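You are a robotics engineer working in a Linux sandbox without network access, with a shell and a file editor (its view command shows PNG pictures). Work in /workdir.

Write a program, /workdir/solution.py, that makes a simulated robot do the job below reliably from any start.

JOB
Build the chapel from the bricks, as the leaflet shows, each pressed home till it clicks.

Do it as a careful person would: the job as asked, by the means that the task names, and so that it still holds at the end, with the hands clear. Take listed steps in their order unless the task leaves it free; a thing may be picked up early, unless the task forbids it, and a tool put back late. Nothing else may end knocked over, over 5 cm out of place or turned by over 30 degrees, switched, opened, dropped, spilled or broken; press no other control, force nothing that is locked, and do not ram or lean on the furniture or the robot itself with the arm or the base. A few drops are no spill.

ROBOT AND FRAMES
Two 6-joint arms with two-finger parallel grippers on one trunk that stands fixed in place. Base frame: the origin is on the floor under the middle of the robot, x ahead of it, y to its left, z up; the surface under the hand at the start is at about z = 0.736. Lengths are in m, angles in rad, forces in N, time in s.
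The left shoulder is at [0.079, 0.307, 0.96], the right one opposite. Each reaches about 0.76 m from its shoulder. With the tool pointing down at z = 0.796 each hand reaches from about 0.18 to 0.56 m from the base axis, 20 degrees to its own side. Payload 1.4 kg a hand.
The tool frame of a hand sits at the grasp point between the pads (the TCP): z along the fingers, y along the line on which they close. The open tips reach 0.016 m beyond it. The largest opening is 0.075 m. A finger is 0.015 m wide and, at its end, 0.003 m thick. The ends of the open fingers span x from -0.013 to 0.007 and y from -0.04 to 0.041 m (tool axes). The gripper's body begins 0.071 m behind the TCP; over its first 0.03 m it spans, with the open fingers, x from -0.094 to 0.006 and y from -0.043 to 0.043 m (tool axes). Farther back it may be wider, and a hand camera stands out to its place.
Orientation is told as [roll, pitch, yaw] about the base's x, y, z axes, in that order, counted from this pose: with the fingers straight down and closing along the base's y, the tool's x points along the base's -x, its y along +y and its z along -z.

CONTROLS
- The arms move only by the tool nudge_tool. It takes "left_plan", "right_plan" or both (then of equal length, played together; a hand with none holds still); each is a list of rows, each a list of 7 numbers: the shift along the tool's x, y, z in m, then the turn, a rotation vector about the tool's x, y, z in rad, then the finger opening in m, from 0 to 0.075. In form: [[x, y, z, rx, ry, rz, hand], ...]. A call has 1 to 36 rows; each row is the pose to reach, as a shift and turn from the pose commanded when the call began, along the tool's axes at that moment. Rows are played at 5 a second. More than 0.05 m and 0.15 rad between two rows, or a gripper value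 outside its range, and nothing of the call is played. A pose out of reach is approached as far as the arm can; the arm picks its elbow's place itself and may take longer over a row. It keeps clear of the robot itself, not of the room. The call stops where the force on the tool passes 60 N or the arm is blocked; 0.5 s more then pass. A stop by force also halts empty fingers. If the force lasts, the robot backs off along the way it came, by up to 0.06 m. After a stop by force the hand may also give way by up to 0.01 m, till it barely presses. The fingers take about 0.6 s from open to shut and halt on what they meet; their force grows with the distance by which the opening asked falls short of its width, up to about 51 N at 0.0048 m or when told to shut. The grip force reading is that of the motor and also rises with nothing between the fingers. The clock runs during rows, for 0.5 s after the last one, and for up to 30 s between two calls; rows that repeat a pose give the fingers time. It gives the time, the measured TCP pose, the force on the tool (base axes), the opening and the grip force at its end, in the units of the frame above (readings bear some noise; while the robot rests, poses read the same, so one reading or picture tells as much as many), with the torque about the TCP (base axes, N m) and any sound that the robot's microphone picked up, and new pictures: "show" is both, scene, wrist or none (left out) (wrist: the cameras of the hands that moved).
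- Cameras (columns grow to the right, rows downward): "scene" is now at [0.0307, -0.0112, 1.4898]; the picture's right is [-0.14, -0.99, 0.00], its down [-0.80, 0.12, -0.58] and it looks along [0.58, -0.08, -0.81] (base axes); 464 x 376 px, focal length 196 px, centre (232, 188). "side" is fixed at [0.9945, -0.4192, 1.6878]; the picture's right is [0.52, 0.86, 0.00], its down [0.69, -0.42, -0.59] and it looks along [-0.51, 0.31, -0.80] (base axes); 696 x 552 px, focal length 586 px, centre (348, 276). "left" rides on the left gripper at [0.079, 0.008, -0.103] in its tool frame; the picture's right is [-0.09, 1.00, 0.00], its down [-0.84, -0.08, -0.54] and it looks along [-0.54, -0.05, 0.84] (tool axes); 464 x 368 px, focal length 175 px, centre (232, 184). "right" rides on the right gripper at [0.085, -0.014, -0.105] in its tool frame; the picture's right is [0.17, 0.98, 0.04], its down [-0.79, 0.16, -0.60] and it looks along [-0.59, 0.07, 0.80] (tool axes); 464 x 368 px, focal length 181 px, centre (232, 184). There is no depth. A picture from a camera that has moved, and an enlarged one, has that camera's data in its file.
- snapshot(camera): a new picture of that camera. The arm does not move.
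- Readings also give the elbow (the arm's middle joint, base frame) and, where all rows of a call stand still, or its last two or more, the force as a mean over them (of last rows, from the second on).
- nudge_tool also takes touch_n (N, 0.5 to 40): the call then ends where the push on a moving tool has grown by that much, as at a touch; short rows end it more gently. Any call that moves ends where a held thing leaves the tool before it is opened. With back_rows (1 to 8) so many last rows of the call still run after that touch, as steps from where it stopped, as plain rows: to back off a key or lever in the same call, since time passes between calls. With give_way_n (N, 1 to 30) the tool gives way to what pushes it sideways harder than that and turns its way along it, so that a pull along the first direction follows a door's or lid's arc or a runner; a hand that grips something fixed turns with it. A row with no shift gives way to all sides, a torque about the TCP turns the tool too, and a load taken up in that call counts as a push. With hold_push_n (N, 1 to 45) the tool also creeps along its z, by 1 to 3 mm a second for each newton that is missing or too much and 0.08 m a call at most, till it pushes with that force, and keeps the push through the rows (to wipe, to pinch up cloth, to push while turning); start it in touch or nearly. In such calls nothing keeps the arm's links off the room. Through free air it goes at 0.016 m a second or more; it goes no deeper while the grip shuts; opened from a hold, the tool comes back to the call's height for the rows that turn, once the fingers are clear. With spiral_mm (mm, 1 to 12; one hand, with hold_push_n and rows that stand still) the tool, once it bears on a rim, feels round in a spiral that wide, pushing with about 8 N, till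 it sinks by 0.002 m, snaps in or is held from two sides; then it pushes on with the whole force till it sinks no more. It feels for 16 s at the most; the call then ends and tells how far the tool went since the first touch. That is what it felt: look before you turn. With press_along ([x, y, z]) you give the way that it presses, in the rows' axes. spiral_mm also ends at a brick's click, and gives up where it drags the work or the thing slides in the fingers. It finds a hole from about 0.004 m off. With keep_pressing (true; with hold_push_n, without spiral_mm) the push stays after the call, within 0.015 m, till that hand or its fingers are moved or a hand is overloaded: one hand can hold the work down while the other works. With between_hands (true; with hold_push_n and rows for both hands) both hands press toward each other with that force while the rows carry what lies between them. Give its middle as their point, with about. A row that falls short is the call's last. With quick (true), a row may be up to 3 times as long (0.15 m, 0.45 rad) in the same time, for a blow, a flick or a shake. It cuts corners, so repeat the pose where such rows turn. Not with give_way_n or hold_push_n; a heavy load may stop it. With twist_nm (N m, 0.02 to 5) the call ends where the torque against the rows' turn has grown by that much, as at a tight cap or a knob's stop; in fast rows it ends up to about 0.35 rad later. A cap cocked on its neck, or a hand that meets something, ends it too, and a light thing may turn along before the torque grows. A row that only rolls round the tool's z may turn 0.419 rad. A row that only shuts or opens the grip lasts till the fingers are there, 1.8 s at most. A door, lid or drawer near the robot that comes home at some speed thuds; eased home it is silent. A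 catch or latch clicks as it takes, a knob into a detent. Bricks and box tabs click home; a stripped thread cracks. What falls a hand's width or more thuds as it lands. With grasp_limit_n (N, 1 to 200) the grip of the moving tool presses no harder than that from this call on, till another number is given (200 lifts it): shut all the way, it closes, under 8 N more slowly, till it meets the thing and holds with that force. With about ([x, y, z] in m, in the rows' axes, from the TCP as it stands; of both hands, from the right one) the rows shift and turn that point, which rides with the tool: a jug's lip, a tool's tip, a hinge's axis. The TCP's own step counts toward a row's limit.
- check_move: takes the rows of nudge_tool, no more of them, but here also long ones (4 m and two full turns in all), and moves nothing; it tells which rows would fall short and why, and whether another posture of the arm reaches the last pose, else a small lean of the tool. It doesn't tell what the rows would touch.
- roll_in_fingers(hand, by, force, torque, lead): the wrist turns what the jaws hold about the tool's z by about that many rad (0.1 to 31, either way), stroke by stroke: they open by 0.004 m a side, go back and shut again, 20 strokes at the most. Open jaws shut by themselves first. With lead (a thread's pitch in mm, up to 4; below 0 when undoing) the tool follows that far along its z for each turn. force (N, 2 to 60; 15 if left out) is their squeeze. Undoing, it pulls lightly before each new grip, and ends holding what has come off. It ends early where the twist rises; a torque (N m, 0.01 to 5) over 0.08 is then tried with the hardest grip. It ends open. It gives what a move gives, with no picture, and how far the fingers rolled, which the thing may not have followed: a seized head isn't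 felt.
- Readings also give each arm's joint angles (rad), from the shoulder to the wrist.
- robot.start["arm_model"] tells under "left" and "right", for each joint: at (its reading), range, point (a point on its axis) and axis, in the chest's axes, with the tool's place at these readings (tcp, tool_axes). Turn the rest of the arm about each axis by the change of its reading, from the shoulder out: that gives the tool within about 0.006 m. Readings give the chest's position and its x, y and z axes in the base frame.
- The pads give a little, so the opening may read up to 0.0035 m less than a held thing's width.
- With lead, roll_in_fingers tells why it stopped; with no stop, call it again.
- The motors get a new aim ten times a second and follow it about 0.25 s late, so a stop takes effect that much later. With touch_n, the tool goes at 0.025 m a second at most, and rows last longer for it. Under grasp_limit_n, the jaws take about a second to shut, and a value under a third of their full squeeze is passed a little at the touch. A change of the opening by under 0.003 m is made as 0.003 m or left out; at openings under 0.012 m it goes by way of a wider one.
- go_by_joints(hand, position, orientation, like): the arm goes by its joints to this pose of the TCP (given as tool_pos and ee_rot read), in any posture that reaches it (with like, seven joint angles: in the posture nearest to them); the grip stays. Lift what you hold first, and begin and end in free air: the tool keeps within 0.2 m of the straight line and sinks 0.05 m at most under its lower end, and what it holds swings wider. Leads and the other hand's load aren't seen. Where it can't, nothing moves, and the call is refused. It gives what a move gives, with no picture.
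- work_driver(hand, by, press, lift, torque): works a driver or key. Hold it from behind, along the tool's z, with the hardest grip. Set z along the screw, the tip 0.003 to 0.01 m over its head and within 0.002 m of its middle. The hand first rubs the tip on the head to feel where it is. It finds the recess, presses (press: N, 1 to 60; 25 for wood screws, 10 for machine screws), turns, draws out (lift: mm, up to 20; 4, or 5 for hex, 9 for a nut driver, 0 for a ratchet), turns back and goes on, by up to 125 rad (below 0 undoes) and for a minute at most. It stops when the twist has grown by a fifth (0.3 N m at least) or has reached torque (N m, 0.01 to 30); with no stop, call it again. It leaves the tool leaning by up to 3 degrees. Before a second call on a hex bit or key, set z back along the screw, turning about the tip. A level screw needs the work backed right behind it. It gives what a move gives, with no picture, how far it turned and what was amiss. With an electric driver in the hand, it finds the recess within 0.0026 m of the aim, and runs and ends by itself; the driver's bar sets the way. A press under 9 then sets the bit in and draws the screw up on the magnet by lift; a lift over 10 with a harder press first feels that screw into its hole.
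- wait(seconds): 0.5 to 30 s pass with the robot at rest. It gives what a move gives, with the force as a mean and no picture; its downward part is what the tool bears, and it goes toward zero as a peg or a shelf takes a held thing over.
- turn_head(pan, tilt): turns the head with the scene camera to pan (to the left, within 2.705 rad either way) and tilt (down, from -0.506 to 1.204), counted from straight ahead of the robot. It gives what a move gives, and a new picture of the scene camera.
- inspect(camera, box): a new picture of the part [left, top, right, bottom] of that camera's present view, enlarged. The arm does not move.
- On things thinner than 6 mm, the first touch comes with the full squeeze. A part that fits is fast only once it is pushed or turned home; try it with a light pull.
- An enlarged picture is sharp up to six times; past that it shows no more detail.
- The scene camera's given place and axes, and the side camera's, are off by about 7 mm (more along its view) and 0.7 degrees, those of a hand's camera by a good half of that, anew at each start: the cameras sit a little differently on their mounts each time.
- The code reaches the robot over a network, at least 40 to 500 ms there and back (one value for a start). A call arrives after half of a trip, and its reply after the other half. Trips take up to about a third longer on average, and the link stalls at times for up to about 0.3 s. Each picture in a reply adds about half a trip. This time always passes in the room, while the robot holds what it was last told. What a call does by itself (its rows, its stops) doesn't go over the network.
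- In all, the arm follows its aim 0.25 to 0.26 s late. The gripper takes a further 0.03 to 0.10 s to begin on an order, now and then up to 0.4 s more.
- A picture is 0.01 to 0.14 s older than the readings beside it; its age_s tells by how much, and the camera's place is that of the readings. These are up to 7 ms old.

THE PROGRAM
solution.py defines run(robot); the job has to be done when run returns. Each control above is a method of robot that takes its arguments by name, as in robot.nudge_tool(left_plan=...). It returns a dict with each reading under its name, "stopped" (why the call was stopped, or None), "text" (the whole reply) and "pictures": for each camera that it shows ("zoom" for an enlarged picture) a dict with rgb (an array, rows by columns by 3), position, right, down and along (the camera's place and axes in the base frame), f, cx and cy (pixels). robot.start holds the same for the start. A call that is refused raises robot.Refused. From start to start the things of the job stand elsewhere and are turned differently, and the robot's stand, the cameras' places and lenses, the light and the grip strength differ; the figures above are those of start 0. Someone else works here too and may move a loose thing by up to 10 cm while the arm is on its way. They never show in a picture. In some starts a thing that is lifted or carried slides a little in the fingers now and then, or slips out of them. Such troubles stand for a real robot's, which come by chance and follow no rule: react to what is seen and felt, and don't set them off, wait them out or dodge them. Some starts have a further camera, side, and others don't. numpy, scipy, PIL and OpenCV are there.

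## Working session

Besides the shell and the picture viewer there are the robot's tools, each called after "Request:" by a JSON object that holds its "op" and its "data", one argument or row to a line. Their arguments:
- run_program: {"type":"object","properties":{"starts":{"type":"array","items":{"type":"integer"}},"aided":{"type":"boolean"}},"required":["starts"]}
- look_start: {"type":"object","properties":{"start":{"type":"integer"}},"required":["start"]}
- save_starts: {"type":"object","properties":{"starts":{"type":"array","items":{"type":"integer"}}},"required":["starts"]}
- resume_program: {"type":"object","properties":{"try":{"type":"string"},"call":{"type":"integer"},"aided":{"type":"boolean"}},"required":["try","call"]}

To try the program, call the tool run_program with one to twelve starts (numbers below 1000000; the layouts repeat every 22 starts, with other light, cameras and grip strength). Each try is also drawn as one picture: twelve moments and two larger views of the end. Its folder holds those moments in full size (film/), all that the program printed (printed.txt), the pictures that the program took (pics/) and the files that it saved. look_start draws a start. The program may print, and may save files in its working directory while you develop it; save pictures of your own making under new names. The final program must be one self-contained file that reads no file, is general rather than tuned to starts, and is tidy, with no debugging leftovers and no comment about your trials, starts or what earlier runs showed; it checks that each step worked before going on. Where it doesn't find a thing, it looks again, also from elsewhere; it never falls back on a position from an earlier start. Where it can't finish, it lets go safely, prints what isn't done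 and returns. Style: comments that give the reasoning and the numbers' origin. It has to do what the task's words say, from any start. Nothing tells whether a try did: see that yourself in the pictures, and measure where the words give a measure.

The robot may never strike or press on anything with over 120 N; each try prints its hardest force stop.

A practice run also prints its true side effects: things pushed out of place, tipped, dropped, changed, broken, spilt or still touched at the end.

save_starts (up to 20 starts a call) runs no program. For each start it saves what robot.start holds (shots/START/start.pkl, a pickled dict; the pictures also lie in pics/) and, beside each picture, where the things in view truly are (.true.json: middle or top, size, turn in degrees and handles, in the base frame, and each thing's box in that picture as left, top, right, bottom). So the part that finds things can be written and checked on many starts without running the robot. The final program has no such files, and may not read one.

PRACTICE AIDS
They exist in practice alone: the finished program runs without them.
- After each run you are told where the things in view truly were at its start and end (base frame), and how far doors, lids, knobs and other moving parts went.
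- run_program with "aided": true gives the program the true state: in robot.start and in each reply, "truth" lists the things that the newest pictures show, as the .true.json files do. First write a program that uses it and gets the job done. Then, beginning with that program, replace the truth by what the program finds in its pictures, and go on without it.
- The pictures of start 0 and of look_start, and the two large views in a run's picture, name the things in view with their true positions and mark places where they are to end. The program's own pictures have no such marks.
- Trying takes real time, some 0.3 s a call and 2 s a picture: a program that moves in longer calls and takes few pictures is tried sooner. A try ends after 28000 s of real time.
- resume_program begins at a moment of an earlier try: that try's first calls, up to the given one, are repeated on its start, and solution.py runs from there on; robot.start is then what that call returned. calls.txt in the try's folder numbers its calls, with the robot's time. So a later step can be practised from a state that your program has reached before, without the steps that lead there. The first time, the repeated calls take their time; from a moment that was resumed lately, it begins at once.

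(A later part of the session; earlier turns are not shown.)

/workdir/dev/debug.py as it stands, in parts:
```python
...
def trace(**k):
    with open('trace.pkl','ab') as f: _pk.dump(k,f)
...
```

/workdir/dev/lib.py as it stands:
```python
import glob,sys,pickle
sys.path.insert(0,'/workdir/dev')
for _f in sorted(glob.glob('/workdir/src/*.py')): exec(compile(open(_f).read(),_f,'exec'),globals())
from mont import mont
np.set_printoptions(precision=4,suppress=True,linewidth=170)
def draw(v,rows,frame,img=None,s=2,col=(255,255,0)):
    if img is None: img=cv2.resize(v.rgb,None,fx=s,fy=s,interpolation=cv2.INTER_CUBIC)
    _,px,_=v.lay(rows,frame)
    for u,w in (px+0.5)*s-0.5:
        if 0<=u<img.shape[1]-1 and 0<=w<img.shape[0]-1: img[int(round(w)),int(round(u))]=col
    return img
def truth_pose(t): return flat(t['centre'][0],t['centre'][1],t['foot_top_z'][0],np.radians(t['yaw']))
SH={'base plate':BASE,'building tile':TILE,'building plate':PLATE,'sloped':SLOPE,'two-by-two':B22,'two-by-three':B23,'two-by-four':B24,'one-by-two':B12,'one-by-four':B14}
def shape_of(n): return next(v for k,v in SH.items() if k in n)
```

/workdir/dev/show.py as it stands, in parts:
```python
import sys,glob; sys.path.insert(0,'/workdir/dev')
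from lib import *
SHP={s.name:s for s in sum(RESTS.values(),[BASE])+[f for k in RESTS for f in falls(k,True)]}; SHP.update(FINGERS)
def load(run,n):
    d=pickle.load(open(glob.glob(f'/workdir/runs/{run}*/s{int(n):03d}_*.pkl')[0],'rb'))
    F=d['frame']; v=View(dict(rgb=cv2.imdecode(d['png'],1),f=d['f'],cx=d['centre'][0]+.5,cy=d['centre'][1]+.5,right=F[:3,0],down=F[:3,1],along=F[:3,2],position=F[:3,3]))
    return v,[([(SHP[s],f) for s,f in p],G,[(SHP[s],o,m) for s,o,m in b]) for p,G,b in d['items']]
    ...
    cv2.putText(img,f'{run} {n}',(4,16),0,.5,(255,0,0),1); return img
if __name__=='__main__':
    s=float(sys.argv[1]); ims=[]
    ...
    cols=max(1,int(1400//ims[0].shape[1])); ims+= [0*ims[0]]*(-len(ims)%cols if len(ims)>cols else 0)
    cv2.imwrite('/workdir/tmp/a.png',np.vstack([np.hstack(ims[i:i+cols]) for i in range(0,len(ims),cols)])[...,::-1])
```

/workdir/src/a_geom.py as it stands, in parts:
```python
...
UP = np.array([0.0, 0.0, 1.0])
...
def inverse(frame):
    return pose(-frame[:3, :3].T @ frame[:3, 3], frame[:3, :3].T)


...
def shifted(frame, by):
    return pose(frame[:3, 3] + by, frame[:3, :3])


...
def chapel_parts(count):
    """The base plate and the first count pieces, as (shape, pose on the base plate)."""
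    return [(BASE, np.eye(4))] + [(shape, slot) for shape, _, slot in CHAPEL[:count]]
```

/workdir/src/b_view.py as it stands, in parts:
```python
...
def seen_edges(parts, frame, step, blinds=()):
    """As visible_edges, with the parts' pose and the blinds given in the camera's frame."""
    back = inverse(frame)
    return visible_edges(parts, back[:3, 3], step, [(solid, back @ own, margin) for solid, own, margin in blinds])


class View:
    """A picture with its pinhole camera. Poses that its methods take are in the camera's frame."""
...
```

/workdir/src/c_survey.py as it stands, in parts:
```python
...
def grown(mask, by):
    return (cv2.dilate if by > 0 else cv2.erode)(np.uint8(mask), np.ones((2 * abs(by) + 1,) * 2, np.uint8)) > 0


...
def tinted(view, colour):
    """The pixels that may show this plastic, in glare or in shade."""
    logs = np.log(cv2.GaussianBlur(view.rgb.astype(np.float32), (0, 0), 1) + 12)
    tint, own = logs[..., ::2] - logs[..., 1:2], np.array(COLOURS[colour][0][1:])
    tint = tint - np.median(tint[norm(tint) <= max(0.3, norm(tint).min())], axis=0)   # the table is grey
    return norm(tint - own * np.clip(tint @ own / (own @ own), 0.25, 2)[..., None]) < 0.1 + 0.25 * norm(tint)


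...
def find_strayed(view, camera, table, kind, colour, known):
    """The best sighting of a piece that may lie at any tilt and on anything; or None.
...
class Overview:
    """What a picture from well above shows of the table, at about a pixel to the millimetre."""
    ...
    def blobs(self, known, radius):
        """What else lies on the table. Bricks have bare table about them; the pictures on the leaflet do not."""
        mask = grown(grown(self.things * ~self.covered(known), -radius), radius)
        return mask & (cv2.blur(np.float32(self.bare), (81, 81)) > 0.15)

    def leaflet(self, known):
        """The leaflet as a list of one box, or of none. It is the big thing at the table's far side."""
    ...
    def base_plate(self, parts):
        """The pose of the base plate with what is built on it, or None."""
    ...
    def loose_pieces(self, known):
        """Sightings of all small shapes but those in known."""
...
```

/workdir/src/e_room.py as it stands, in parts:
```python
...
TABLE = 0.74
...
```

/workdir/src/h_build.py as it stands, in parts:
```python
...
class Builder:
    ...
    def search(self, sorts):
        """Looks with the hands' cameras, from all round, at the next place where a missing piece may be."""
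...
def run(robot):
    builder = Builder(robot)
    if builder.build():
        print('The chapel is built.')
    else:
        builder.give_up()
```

```bash
cd /workdir; cat >> dev/debug.py <<'E'
_print=print
def print(*a):
    if not str(a[0]).startswith('Looking'): _print(' '.join(map(str,a))[:60])
E
cat > dev/ev.py <<'E'
import sys,re
a,b=int(sys.argv[2]),int(sys.argv[3]); pat=sys.argv[4] if len(sys.argv)>4 else 'INJECT|TRUE|survey|search|take|MISHAP|BUILT|set down|rake'
L=open(f'/workdir/runs/{sys.argv[1]}/trace.txt').read().split('\n')
for i,l in enumerate(L):
    m=re.match(r'\[(\d+)\]',l)
    if m and a<=int(m[1])<=b and (re.search(pat,l) or 'sight' in l and 'MISHAP' in L[i+1]):
        l=re.sub(r'np.float\d+\(([\d.]{1,4})\d*\)',r'\1',l); l=re.sub(r'array|[(),\']| brick|is not where it was seen|plate \[.*?\]|lean 14.82| t [\d.]+$','',l); l=re.sub(r'(\d\d)\.\d*',r'\1',l)
        print(re.sub(r' +',' ',l)[:170])
E
python3 dev/ev.py 034_start9 0 9999 | head -64 | tail -54
```

```text
[026] set down red 2x3 sloped [ 500 -160]
[028] take right red 2x3 sloped [665 1.99] lean 45
[032] set down red 2x3 sloped [460 140]
[034] take left light blue 2x2 [566 47] lean 25
[037] set down light blue 2x2 [420 340]
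[039] take left yellow 1x4 [353 71] 
[042] set down yellow 1x4 [360 120]
[044] take right beige 2x2 tile [ 480 -594] 
[049] INJECT 0 beige 2x2 tile
[049] MISHAP the beige 2x2 tile slipped out of the right hand
[050] survey 19 missing [beige 2x2 tile] fallen [] leftovers [[0.18 -0.29 0.75] [0.28 -0.05 0.75] [0.35 0.22 0.75] [0.41 0.31 0.75]]
[050] TRUE beige two-by-two build [ 11 -55 9.] tilt 20 [ 0. 18]
[051] search left 0 beige 2x2 tile 0.91 68 [ 10 -56 8.3 -3.2 -27 153]
[051] take right beige 2x2 tile [289 -52] 
[062] MISHAP the right hand does not settle on the beige 2x2 tile
[063] survey 20 missing [] fallen [] leftovers [[0.18 -0.29 0.75] [0.35 0.22 0.75] [0.41 0.31 0.75] [0.5 0.27 0.75]]
[063] take right beige 2x2 tile [291 -50] 
[066] set down beige 2x2 tile [280 100]
[068] take right beige 2x2 tile [280 100] 
[084] BUILT 1 beige 2x2 tile t 601 due 0
[084] take right brown 2x2 [ 374 -343] 
[088] INJECT 1 brown 2x2
[088] MISHAP the brown 2x2 slipped out of the right hand
[089] survey 18 missing [brown 2x2] fallen [] leftovers [[0.18 -0.29 0.75] [0.35 0.22 0.75] [0.41 0.31 0.75] [0.5 0.27 0.75]]
[089] TRUE brown two-by-two [ 4. 12 23] tilt 4 [10 36]
[089] TRUE brown two-by-two [348 -85 11] tilt 0 [ 0. 23]
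[090] search left 0 brown 2x2 0.92 139 [ 4. 8.8 12 -3.7 -3.5 -80]
[090] take right brown 2x2 [362 -46] 
[093] set down brown 2x2 [ 380 -340]
[095] take right brown 2x2 [ 379 -340] 
[105] BUILT 2 brown 2x2 t 746 due 0
[105] take right grey 2x3 [ 510 -325] 
[109] INJECT 2 grey 2x3
[109] MISHAP the grey 2x3 slipped out of the right hand
[110] survey 17 missing [grey 2x3] fallen [] leftovers [[0.18 -0.29 0.75] [0.29 -0.02 0.75] [0.35 0.22 0.75] [0.41 0.31 0.75] [0.5 0.27 0.75]]
[110] TRUE grey two-by-three bric [511 -85 11] tilt 0 [ 0. 23]
[110] TRUE grey two-by-three bric [-16 -36 28] tilt 87 [ 7. 48]
[111] search left 0 grey 2x3 0.92 102 [-29 -42 29 -68 59 -49]
[111] take right grey 2x3 [316 -24] lean -40
[112] take right grey 2x3 [317 -23] lean 50
[115] set down grey 2x3 [ 300 -200]
[117] take right grey 2x3 [ 298 -198] 
[120] set down grey 2x3 [ 380 -340]
[122] take right grey 2x3 [ 379 -340] 
[136] BUILT 3 grey 2x3 t 970 due 0
[136] take right grey 2x3 [ 257 -552] 
[140] INJECT 3 grey 2x3
[140] MISHAP the grey 2x3 slipped out of the right hand
[141] survey 16 missing [grey 2x3] fallen [] leftovers [[0.18 -0.29 0.75] [0.37 -0.14 0.75] [0.41 0.31 0.75] [0.35 0.22 0.75] [0.5 0.27 0.75]]
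[141] TRUE grey two-by-three bric [89 14 19] tilt 16 [ 0. 37]
[141] TRUE grey two-by-three bric [-40 16 18] tilt 0 [ 6. 29]
[142] search left 0 grey 2x3 None
[143] search right 0 grey 2x3 0.94 163 [ 87 13 7.6 -18 6.7 -141 ]
[143] take right grey 2x3 [ 362 -131] Exception ignored on flushing sys.stdout:
BrokenPipeError: [Errno 32] Broken pipe
```

```bash
cd /workdir; P='INJECT|TRUE|search.* [01]\.[0-9]|take|MISHAP'; grep -n "INJECT" runs/034_start{9,15,32,24}/trace.txt | sed 's/runs\/034_//; s/\/trace.txt:[0-9]*//' | tr '\n' ';' | sed 's/INJECT//g; s/ brick//g'; echo; n=$(grep INJECT runs/034_start9/trace.txt | tail -1 | cut -c2-4); python3 dev/ev.py 034_start9 $n 9999 "$P" | head -14;  n=$(grep INJECT runs/034_start15/trace.txt | tail -1 | cut -c2-4); python3 dev/ev.py 034_start15 $n 9999 "$P" 2>&1| head -14; n=$(grep INJECT runs/034_start32/trace.txt | tail -1 | cut -c2-4); python3 dev/ev.py 034_start32 $n 9999 "$P|survey" 2>&1| head -16
```

```text
start9:[049]  0 beige 2x2 tile;start9:[088]  1 brown 2x2;start9:[109]  2 grey 2x3;start9:[140]  3 grey 2x3;start9:[168]  4 brown 2x2;start15:[068]  1 brown 2x2;start15:[106]  3 grey 2x3;start15:[140]  5 blue 2x3;start15:[166]  6 purple 2x3;start15:[250]  10 red 2x3 sloped;start15:[307]  13 red 2x2 plate;start32:[108]  2 grey 2x3;start32:[154]  5 blue 2x3;start32:[176]  6 purple 2x3;start32:[268]  11 red 2x3 sloped;start32:[307]  12 light blue 2x2;start24:[050]  0 beige 2x2 tile;start24:[078]  1 brown 2x2;start24:[130]  4 brown 2x2;start24:[194]  5 blue 2x3;start24:[225]  6 purple 2x3;start24:[292]  9 white 2x2;start24:[307]  10 red 2x3 sloped;
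[168] INJECT 4 brown 2x2
[168] MISHAP the brown 2x2 slipped out of the right hand
[169] TRUE brown two-by-two [-0. 16 18] tilt 0 [ 6. 30]
[169] TRUE brown two-by-two [-22 11 41] tilt 0 [29 53]
[170] take left brown 2x2 [362 -64] lean 50
[170] sight brown 2x2 0.51 [ 1.4 5.1 10 2.1 -3.8 0.5]
[171] MISHAP the brown 2x2 
[172] TRUE brown two-by-two [-0. 16 18] tilt 0 [ 6. 30]
[172] TRUE brown two-by-two [-22 11 41] tilt 0 [29 53]
[173] take right brown 2x2 [367 -69] 
[173] sight brown 2x2 0.43 [ 4.4 15 -9.5 -4.7 -1.3 1.3]
[174] MISHAP the brown 2x2 
[175] TRUE brown two-by-two [-0. 16 18] tilt 0 [ 6. 30]
[175] TRUE brown two-by-two [-22 11 41] tilt 0 [29 53]
[307] INJECT 13 red 2x2 plate
[307] MISHAP the red 2x2 plate slipped out of the right hand
[308] TRUE red two-by-three slope [-40 16 76] tilt 0 [64 87]
[308] TRUE red two-by-three slope [39 16 75] tilt 0 [64 87]
[308] TRUE red two-by-two buildin [-1. 51 10] tilt 22 [ 0. 21]
[312] search right 1.30 red 2x2 plate None
[313] search left 0.80 red 2x2 plate None
[318] search right 1.30 red 2x2 plate None
[319] search left 0.80 red 2x2 plate None
[323] search left 0.80 red 2x2 plate None
[324] take left red 2x2 
[324] sight red 2x2 plate 0.51 [-20 5.8 8.1 1.4 3. -2.2]
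[325] MISHAP the red 2x2 plate 
[326] TRUE red two-by-three slope [-40 16 76] tilt 0 [64 87]
[307] INJECT 12 light blue 2x2
[307] MISHAP the light blue 2x2 slipped out of the left hand
[308] survey 8 missing [] fallen [2x2[90 0]] leftovers [[0.17 0.25 0.75] [0.18 -0.22 0.75] [0.45 0.37 0.75] [0.37 0.31 0.75]]
[308] take left light blue 2x2 [195 -39] lean 0.00
[308] sight light blue 2x2 0.14 [-15 25 5.5 0. 0.2 -8. ]
[309] MISHAP the light blue 2x2 
[310] survey 7 missing [light blue 2x2] fallen [] leftovers [[0.18 0.08 0.75] [0.45 0.37 0.75] [0.37 0.31 0.75]]
[310] TRUE light blue two-by-two [ 21 -148 12] tilt 0 [ 0. 23]
[313] take right light blue 2x2 [200 -32] 
[313] sight light blue 2x2 0.40 [-20 -4.5 -14 -4.9 8.5 0.3]
[314] MISHAP the light blue 2x2 
[315] survey 7 missing [light blue 2x2] fallen [] leftovers [[0.18 0.08 0.75] [0.45 0.37 0.75] [0.37 0.31 0.75]]
[315] TRUE light blue two-by-two [ 21 -148 12] tilt 0 [ 0. 23]
[318] MISHAP the light blue 2x2 is out of reach
[319] survey 8 missing [] fallen [2x2[90 0]] leftovers [[0.17 0.25 0.75] [0.18 -0.22 0.75] [0.45 0.37 0.75] [0.37 0.31 0.75]]
[319] take left light blue 2x2 [195 -39] lean 0.00
```

```bash
cd /workdir; cat > dev/seek.py <<'E'
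import sys,glob,time; sys.path.insert(0,'/workdir/dev')
from show import *
def loadk(run,n):
    d=pickle.load(open(f'/workdir/runs/{run}/k{int(n):03d}_seek.pkl','rb')); v=View.__new__(View); v.__dict__.update(d['view'])
    return v,d['camera'],[(SHP[k],c) for k,c in d['sorts']],[(SHP[s],f,c) for s,f,c in d['known']]
def one(run,n,s=.75):
    v,cam,sorts,known=loadk(run,n); t=time.time(); r=find_strayed(v,cam,TABLE,*sorts[0],known); img=v.rgb.copy()
    if r: G=inverse(cam)@r.frame; draw(v,seen_edges([(r.shape,np.eye(4))],G,.0008,[(a,b,0) for a,b,_ in known]),G,img,1,(0,255,255))
    img=cv2.resize(img,None,fx=s,fy=s,interpolation=cv2.INTER_AREA); cv2.putText(img,f'{run[9:]}:{n} '+(f'q{r.quality:.2f} w{r.worth:.0f}' if r else '-')+f' {time.time()-t:.0f}s',(3,12),0,.45,(255,255,0)); return img
if __name__=='__main__':
    ims=[one(a.split(':')[0],n) for a in sys.argv[1:] for n in a.split(':')[1].split(',')]
    ims+=[0*ims[0]]*(-len(ims)%4 if len(ims)>4 else 0); cv2.imwrite('/workdir/tmp/a.png',np.vstack([np.hstack(ims[i:i+4]) for i in range(0,len(ims),4)])[...,::-1])
E
python3 dev/ev.py 034_start15 307 325 "search" | tr '\n' ';'; python3 dev/seek.py 034_start9:170,173 034_start15:309,310,311,312,324 034_start32:313
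```

```text
[309] search left 0 red 2x2 plate None;[310] search right 0 red 2x2 plate None;[311] search left -1.30 red 2x2 plate None;[312] search right 1.30 red 2x2 plate None;[313] search left 0.80 red 2x2 plate None;[314] search right -0.80 red 2x2 plate None;[315] search left 0 red 2x2 plate None;[316] search right 0 red 2x2 plate None;[317] search left -1.30 red 2x2 plate None;[318] search right 1.30 red 2x2 plate None;[319] search left 0.80 red 2x2 plate None;[320] search right -0.80 red 2x2 plate None;[321] search left 0 red 2x2 plate None;[322] search left -1.30 red 2x2 plate None;[323] search left 0.80 red 2x2 plate None;[324] search left 0 red 2x2 plate 0.90 100 [ -0.1 48 2.1 -15 -15 -88];[324] sight red 2x2 plate 0.51 [-20 5.8 8.1 1.4 3. -2.2];
```

View /workdir/tmp/a.png

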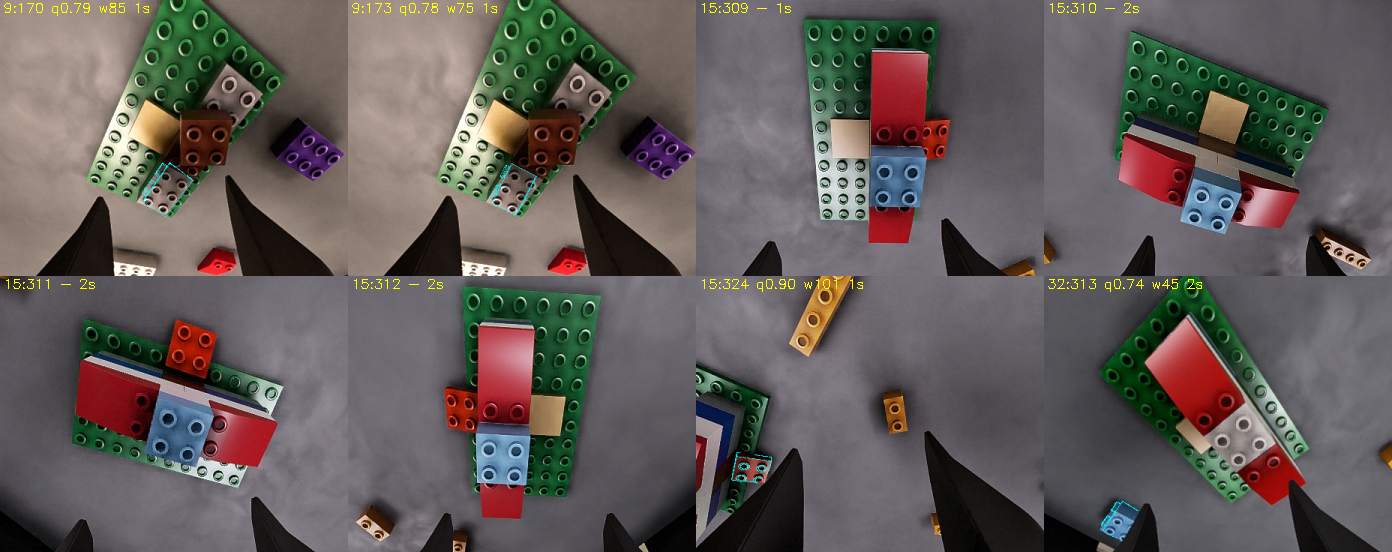

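```bash
cd /workdir; cat > tmp/g4.py <<'E'
import sys; sys.path.insert(0,'dev')
from seek import *
v,cam,sorts,known=loadk('034_start15',311); a=v.rgb*tinted(v,'red')[...,None]; print(v.rgb[90,255],v.rgb[70,250],v.rgb[150,150],v.rgb[20,20])
p=pickle.load(open('runs/034_start32/k308_survey.pkl','rb')); cam=shifted(View(p).frame,UP*p['head_error']); ov=Overview(p,cam,TABLE); F=ov.base_plate(chapel_parts(p['built'])); known=[(s,F@f) for s,f in chapel_parts(p['built'])]; ov.leaflet(known)
found=ov.loose_pieces(known); K=known+[(f.shape,f.frame) for f in found]; m=ov.blobs(K,7); img=p['rgb'].copy(); img[m&~grown(m,-3)]=(255,0,255); img[ov.bare&~grown(ov.bare,-2)]=(0,255,0)
print([(f.shape.name,round(f.quality,2)) for f in found])
img=cv2.resize(img,None,fx=368/img.shape[0],fy=368/img.shape[0],interpolation=cv2.INTER_AREA); cv2.imwrite('tmp/a.png',np.hstack([a,img])[...,::-1])
E
python3 tmp/g4.py
```

```text
[164  28   2] [195  62  42] [133  15  24] [65 59 64]
[('2x4 brick', np.float64(0.92)), ('1x4 brick', np.float64(0.92)), ('2x2 brick', np.float64(0.86)), ('2x2 plate', np.float64(0.93)), ('1x2 brick', np.float64(0.93)), ('1x2 brick', np.float64(0.92)), ('1x2 brick', np.float64(0.93)), ('2x2 brick[90  0]', np.float64(0.8))]
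```

View /workdir/tmp/a.png

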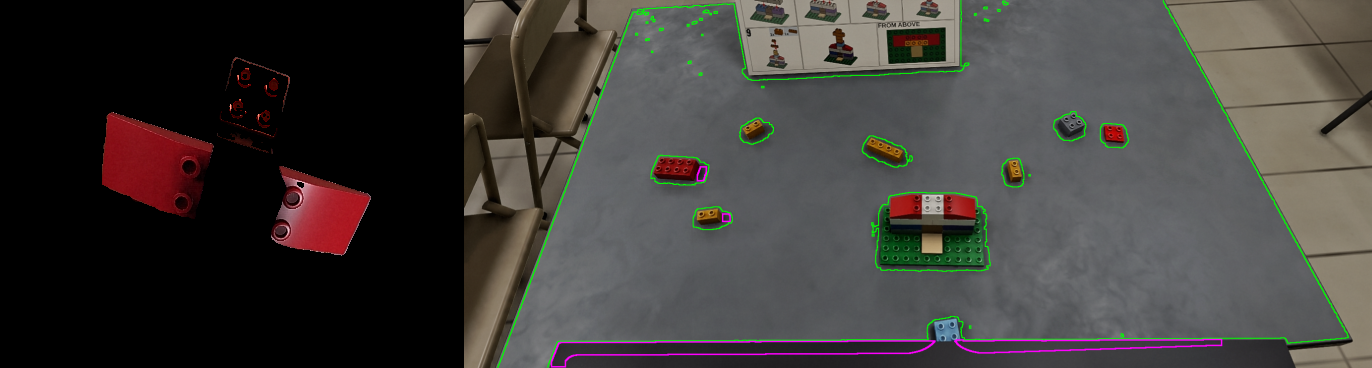

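```bash
cd /workdir; P='INJECT|TRUE|search.*\(|take|MISHAP'; python3 dev/ev.py 034_start24 50 56 "$P"; python3 dev/ev.py 034_start24 130 140 "$P" ; python3 dev/ev.py 034_start24 307 9999 "$P|BUILT" 2>&1 | head -36; python3 dev/ev.py 034_start32 268 280 "$P"
```

```text
[050] INJECT 0 beige 2x2 tile
[050] MISHAP the beige 2x2 tile slipped out of the left hand
[051] TRUE beige two-by-two build [-24 -2. 14] tilt 0 [10 17]
[052] search left 0 beige 2x2 tile 0.99 73 [ -24 -0.8 8.1 7.4 16 -175]
[052] take left beige 2x2 tile [359 26] 
[052] sight beige 2x2 tile 0.99 [-1.8 1.6 4. 10 -4.6 0.4]
[053] MISHAP the beige 2x2 tile 
[054] TRUE beige two-by-two build [-24 -2. 14] tilt 0 [10 17]
[055] search left 0 beige 2x2 tile 0.99 73 [-24 -1.7 8.9 8.4 -4.8 3.3]
[055] take left beige 2x2 tile [358 26] 
[130] INJECT 4 brown 2x2
[130] MISHAP the brown 2x2 slipped out of the left hand
[131] take right brown 2x2 [587 -37] lean 33
[131] sight brown 2x2 0.65 [-0.9 -2.5 -0.4 -0.2 0.2 0.6]
[132] MISHAP the brown 2x2 
[133] TRUE brown two-by-two [ 0. 16 18] tilt 0 [ 6. 30]
[133] TRUE brown two-by-two [ 34 229 16] tilt 90 [ 0. 31]
[134] search left 0 brown 2x2 0.81 39 [ 151 -70 25 -10 -134 -12]
[134] take right brown 2x2 [ 281 -150] 
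[134] sight brown 2x2 0.52 [ 2.9 -0.5 -23 -1.8 -5.5 -2.5]
[135] MISHAP the brown 2x2 
[136] TRUE brown two-by-two [ 0. 16 18] tilt 0 [ 6. 30]
[136] TRUE brown two-by-two [ 34 229 16] tilt 90 [ 0. 31]
[137] search left 0 brown 2x2 0.82 28 [140 -65 6.9 -24 39 -90]
[137] take right brown 2x2 [ 285 -135] 
[137] sight brown 2x2 0.65 [ 1.9 25 -1. 4.3 4.9 -6.8]
[138] MISHAP the brown 2x2 
[139] TRUE brown two-by-two [ 0. 16 18] tilt 0 [ 6. 30]
[139] TRUE brown two-by-two [ 34 229 16] tilt 90 [ 0. 31]
[140] search left 0 brown 2x2 0.79 38 [143 -66 5. -24 38 -94]
[140] take left brown 2x2 [ 283 -138] lean 40
[140] sight brown 2x2 0.65 [-0.2 19 3.4 5.8 -0.4 -6.3]
[307] INJECT 10 red 2x3 sloped
[307] MISHAP the red 2x3 sloped slipped out of the right hand
[308] TRUE red two-by-three slope [-402 66 12] tilt 0 [ 0. 23]
[308] TRUE red two-by-three slope [-34 17 86] tilt 32 [ 64 109]
[308] TRUE red two-by-two buildin [152 -75 5.] tilt 0 [ 0. 10]
[329] search left -1.30 red 2x3 sloped 0.82 63 [-17 15 79 20 8. 175]
[329] take left red 2x3 sloped [370 13] 
[329] sight red 2x3 sloped 0.61 [-4.2 2.1 1.8 -3. -4. 2.5]
[330] MISHAP the red 2x3 sloped 
[331] TRUE red two-by-three slope [-402 66 12] tilt 0 [ 0. 23]
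[331] TRUE red two-by-three slope [-34 17 86] tilt 32 [ 64 109]
[331] TRUE red two-by-two buildin [152 -75 5.] tilt 0 [ 0. 10]
[355] take left red 2x3 sloped [419 400] 
[358] MISHAP the red 2x3 sloped slipped out of the left hand
[359] TRUE red two-by-three slope [-109 38 12] tilt 0 [ 0. 23]
[359] TRUE red two-by-three slope [-33 17 86] tilt 32 [ 64 109]
[359] TRUE red two-by-two buildin [180 -72 5.] tilt 0 [ 0. 10]
[380] take left red 2x3 sloped [324 150] lean 25
[385] take left yellow 1x2 [275 162] 
[390] take left red 2x3 sloped [362 220] 
[410] MISHAP the chapel has shifted out of reach
[411] TRUE red two-by-three slope [-784 -215 255] tilt 6 [241 270]
[411] TRUE red two-by-three slope [-29 16 89] tilt 28 [ 68 111]
[411] TRUE red two-by-two buildin [ -4. -134 5.] tilt 0 [ 0. 10]
[413] TRUE red two-by-three slope [-370 -24 12] tilt 0 [ 0. 23]
[413] TRUE red two-by-three slope [-29 16 89] tilt 28 [ 68 111]
[413] TRUE red two-by-two buildin [ -4. -134 5.] tilt 0 [ 0. 10]
[417] search left 0.80 red 2x3 sloped 0.77 53 [ 2.7 189 23 68 10 162]
[417] sight red 2x3 sloped 0.21 [-12 -13 22 1.4 1.7 1.4]
[418] MISHAP the red 2x3 sloped 
[419] TRUE red two-by-three slope [-370 -24 12] tilt 0 [ 0. 23]
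[419] TRUE red two-by-three slope [-29 16 89] tilt 28 [ 68 111]
[419] TRUE red two-by-two buildin [ -4. -134 5.] tilt 0 [ 0. 10]
[423] search left 0.80 red 2x3 sloped 0.76 54 [ 2. 191 23 68 10 163]
[423] sight red 2x3 sloped 0.20 [-14 -16 18 2.2 0.5 -0.1]
[424] MISHAP the red 2x3 sloped 
[268] INJECT 11 red 2x3 sloped
[268] MISHAP the red 2x3 sloped slipped out of the right hand
[269] TRUE red two-by-three slope [-40 15 76] tilt 0 [64 88]
[269] TRUE red two-by-three slope [ 41 -53 17] tilt 22 [ 0. 34]
[269] TRUE red two-by-two buildin [331 198 5.] tilt 0 [ 0. 11]
[270] search left 0 red 2x3 sloped 0.79 90 [ 33 -48 6.2 -17 28 -176]
[270] take right red 2x3 sloped [292 -54] 
[270] sight red 2x3 sloped 0.93 [-5.6 0.2 2.5 -2.5 10 4.3]
[271] MISHAP the red 2x3 sloped 
[272] TRUE red two-by-three slope [-40 15 76] tilt 0 [64 88]
[272] TRUE red two-by-three slope [ 41 -53 17] tilt 22 [ 0. 34]
[272] TRUE red two-by-two buildin [331 198 5.] tilt 0 [ 0. 11]
[273] search left 0 red 2x3 sloped 0.75 76 [ 18 -51 44 -76 -8.3 -38]
[273] take right red 2x3 sloped [302 -51] 
[273] sight red 2x3 sloped 0.45 [ -3.9 17 -16 2.1 1.4 7.2]
[274] MISHAP the red 2x3 sloped 
[275] TRUE red two-by-three slope [-40 15 76] tilt 0 [64 88]
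[275] TRUE red two-by-three slope [ 41 -53 17] tilt 22 [ 0. 34]
[275] TRUE red two-by-two buildin [331 198 5.] tilt 0 [ 0. 11]
[276] search left 0 red 2x3 sloped 0.73 54 [ 26 -39 41 71 -78 95]
[276] sight red 2x3 sloped 0.47 [ 12 6.9 -22 0.2 1.4 7.7]
[277] MISHAP the red 2x3 sloped 
[278] TRUE red two-by-three slope [-40 15 76] tilt 0 [64 88]
[278] TRUE red two-by-three slope [ 41 -53 17] tilt 22 [ 0. 34]
[278] TRUE red two-by-two buildin [331 198 5.] tilt 0 [ 0. 11]
[280] search right 0 red 2x3 sloped 0.89 112 [ 43 -49 6.7 2.5 32 -174]
[280] take right red 2x3 sloped [292 -65] 
```

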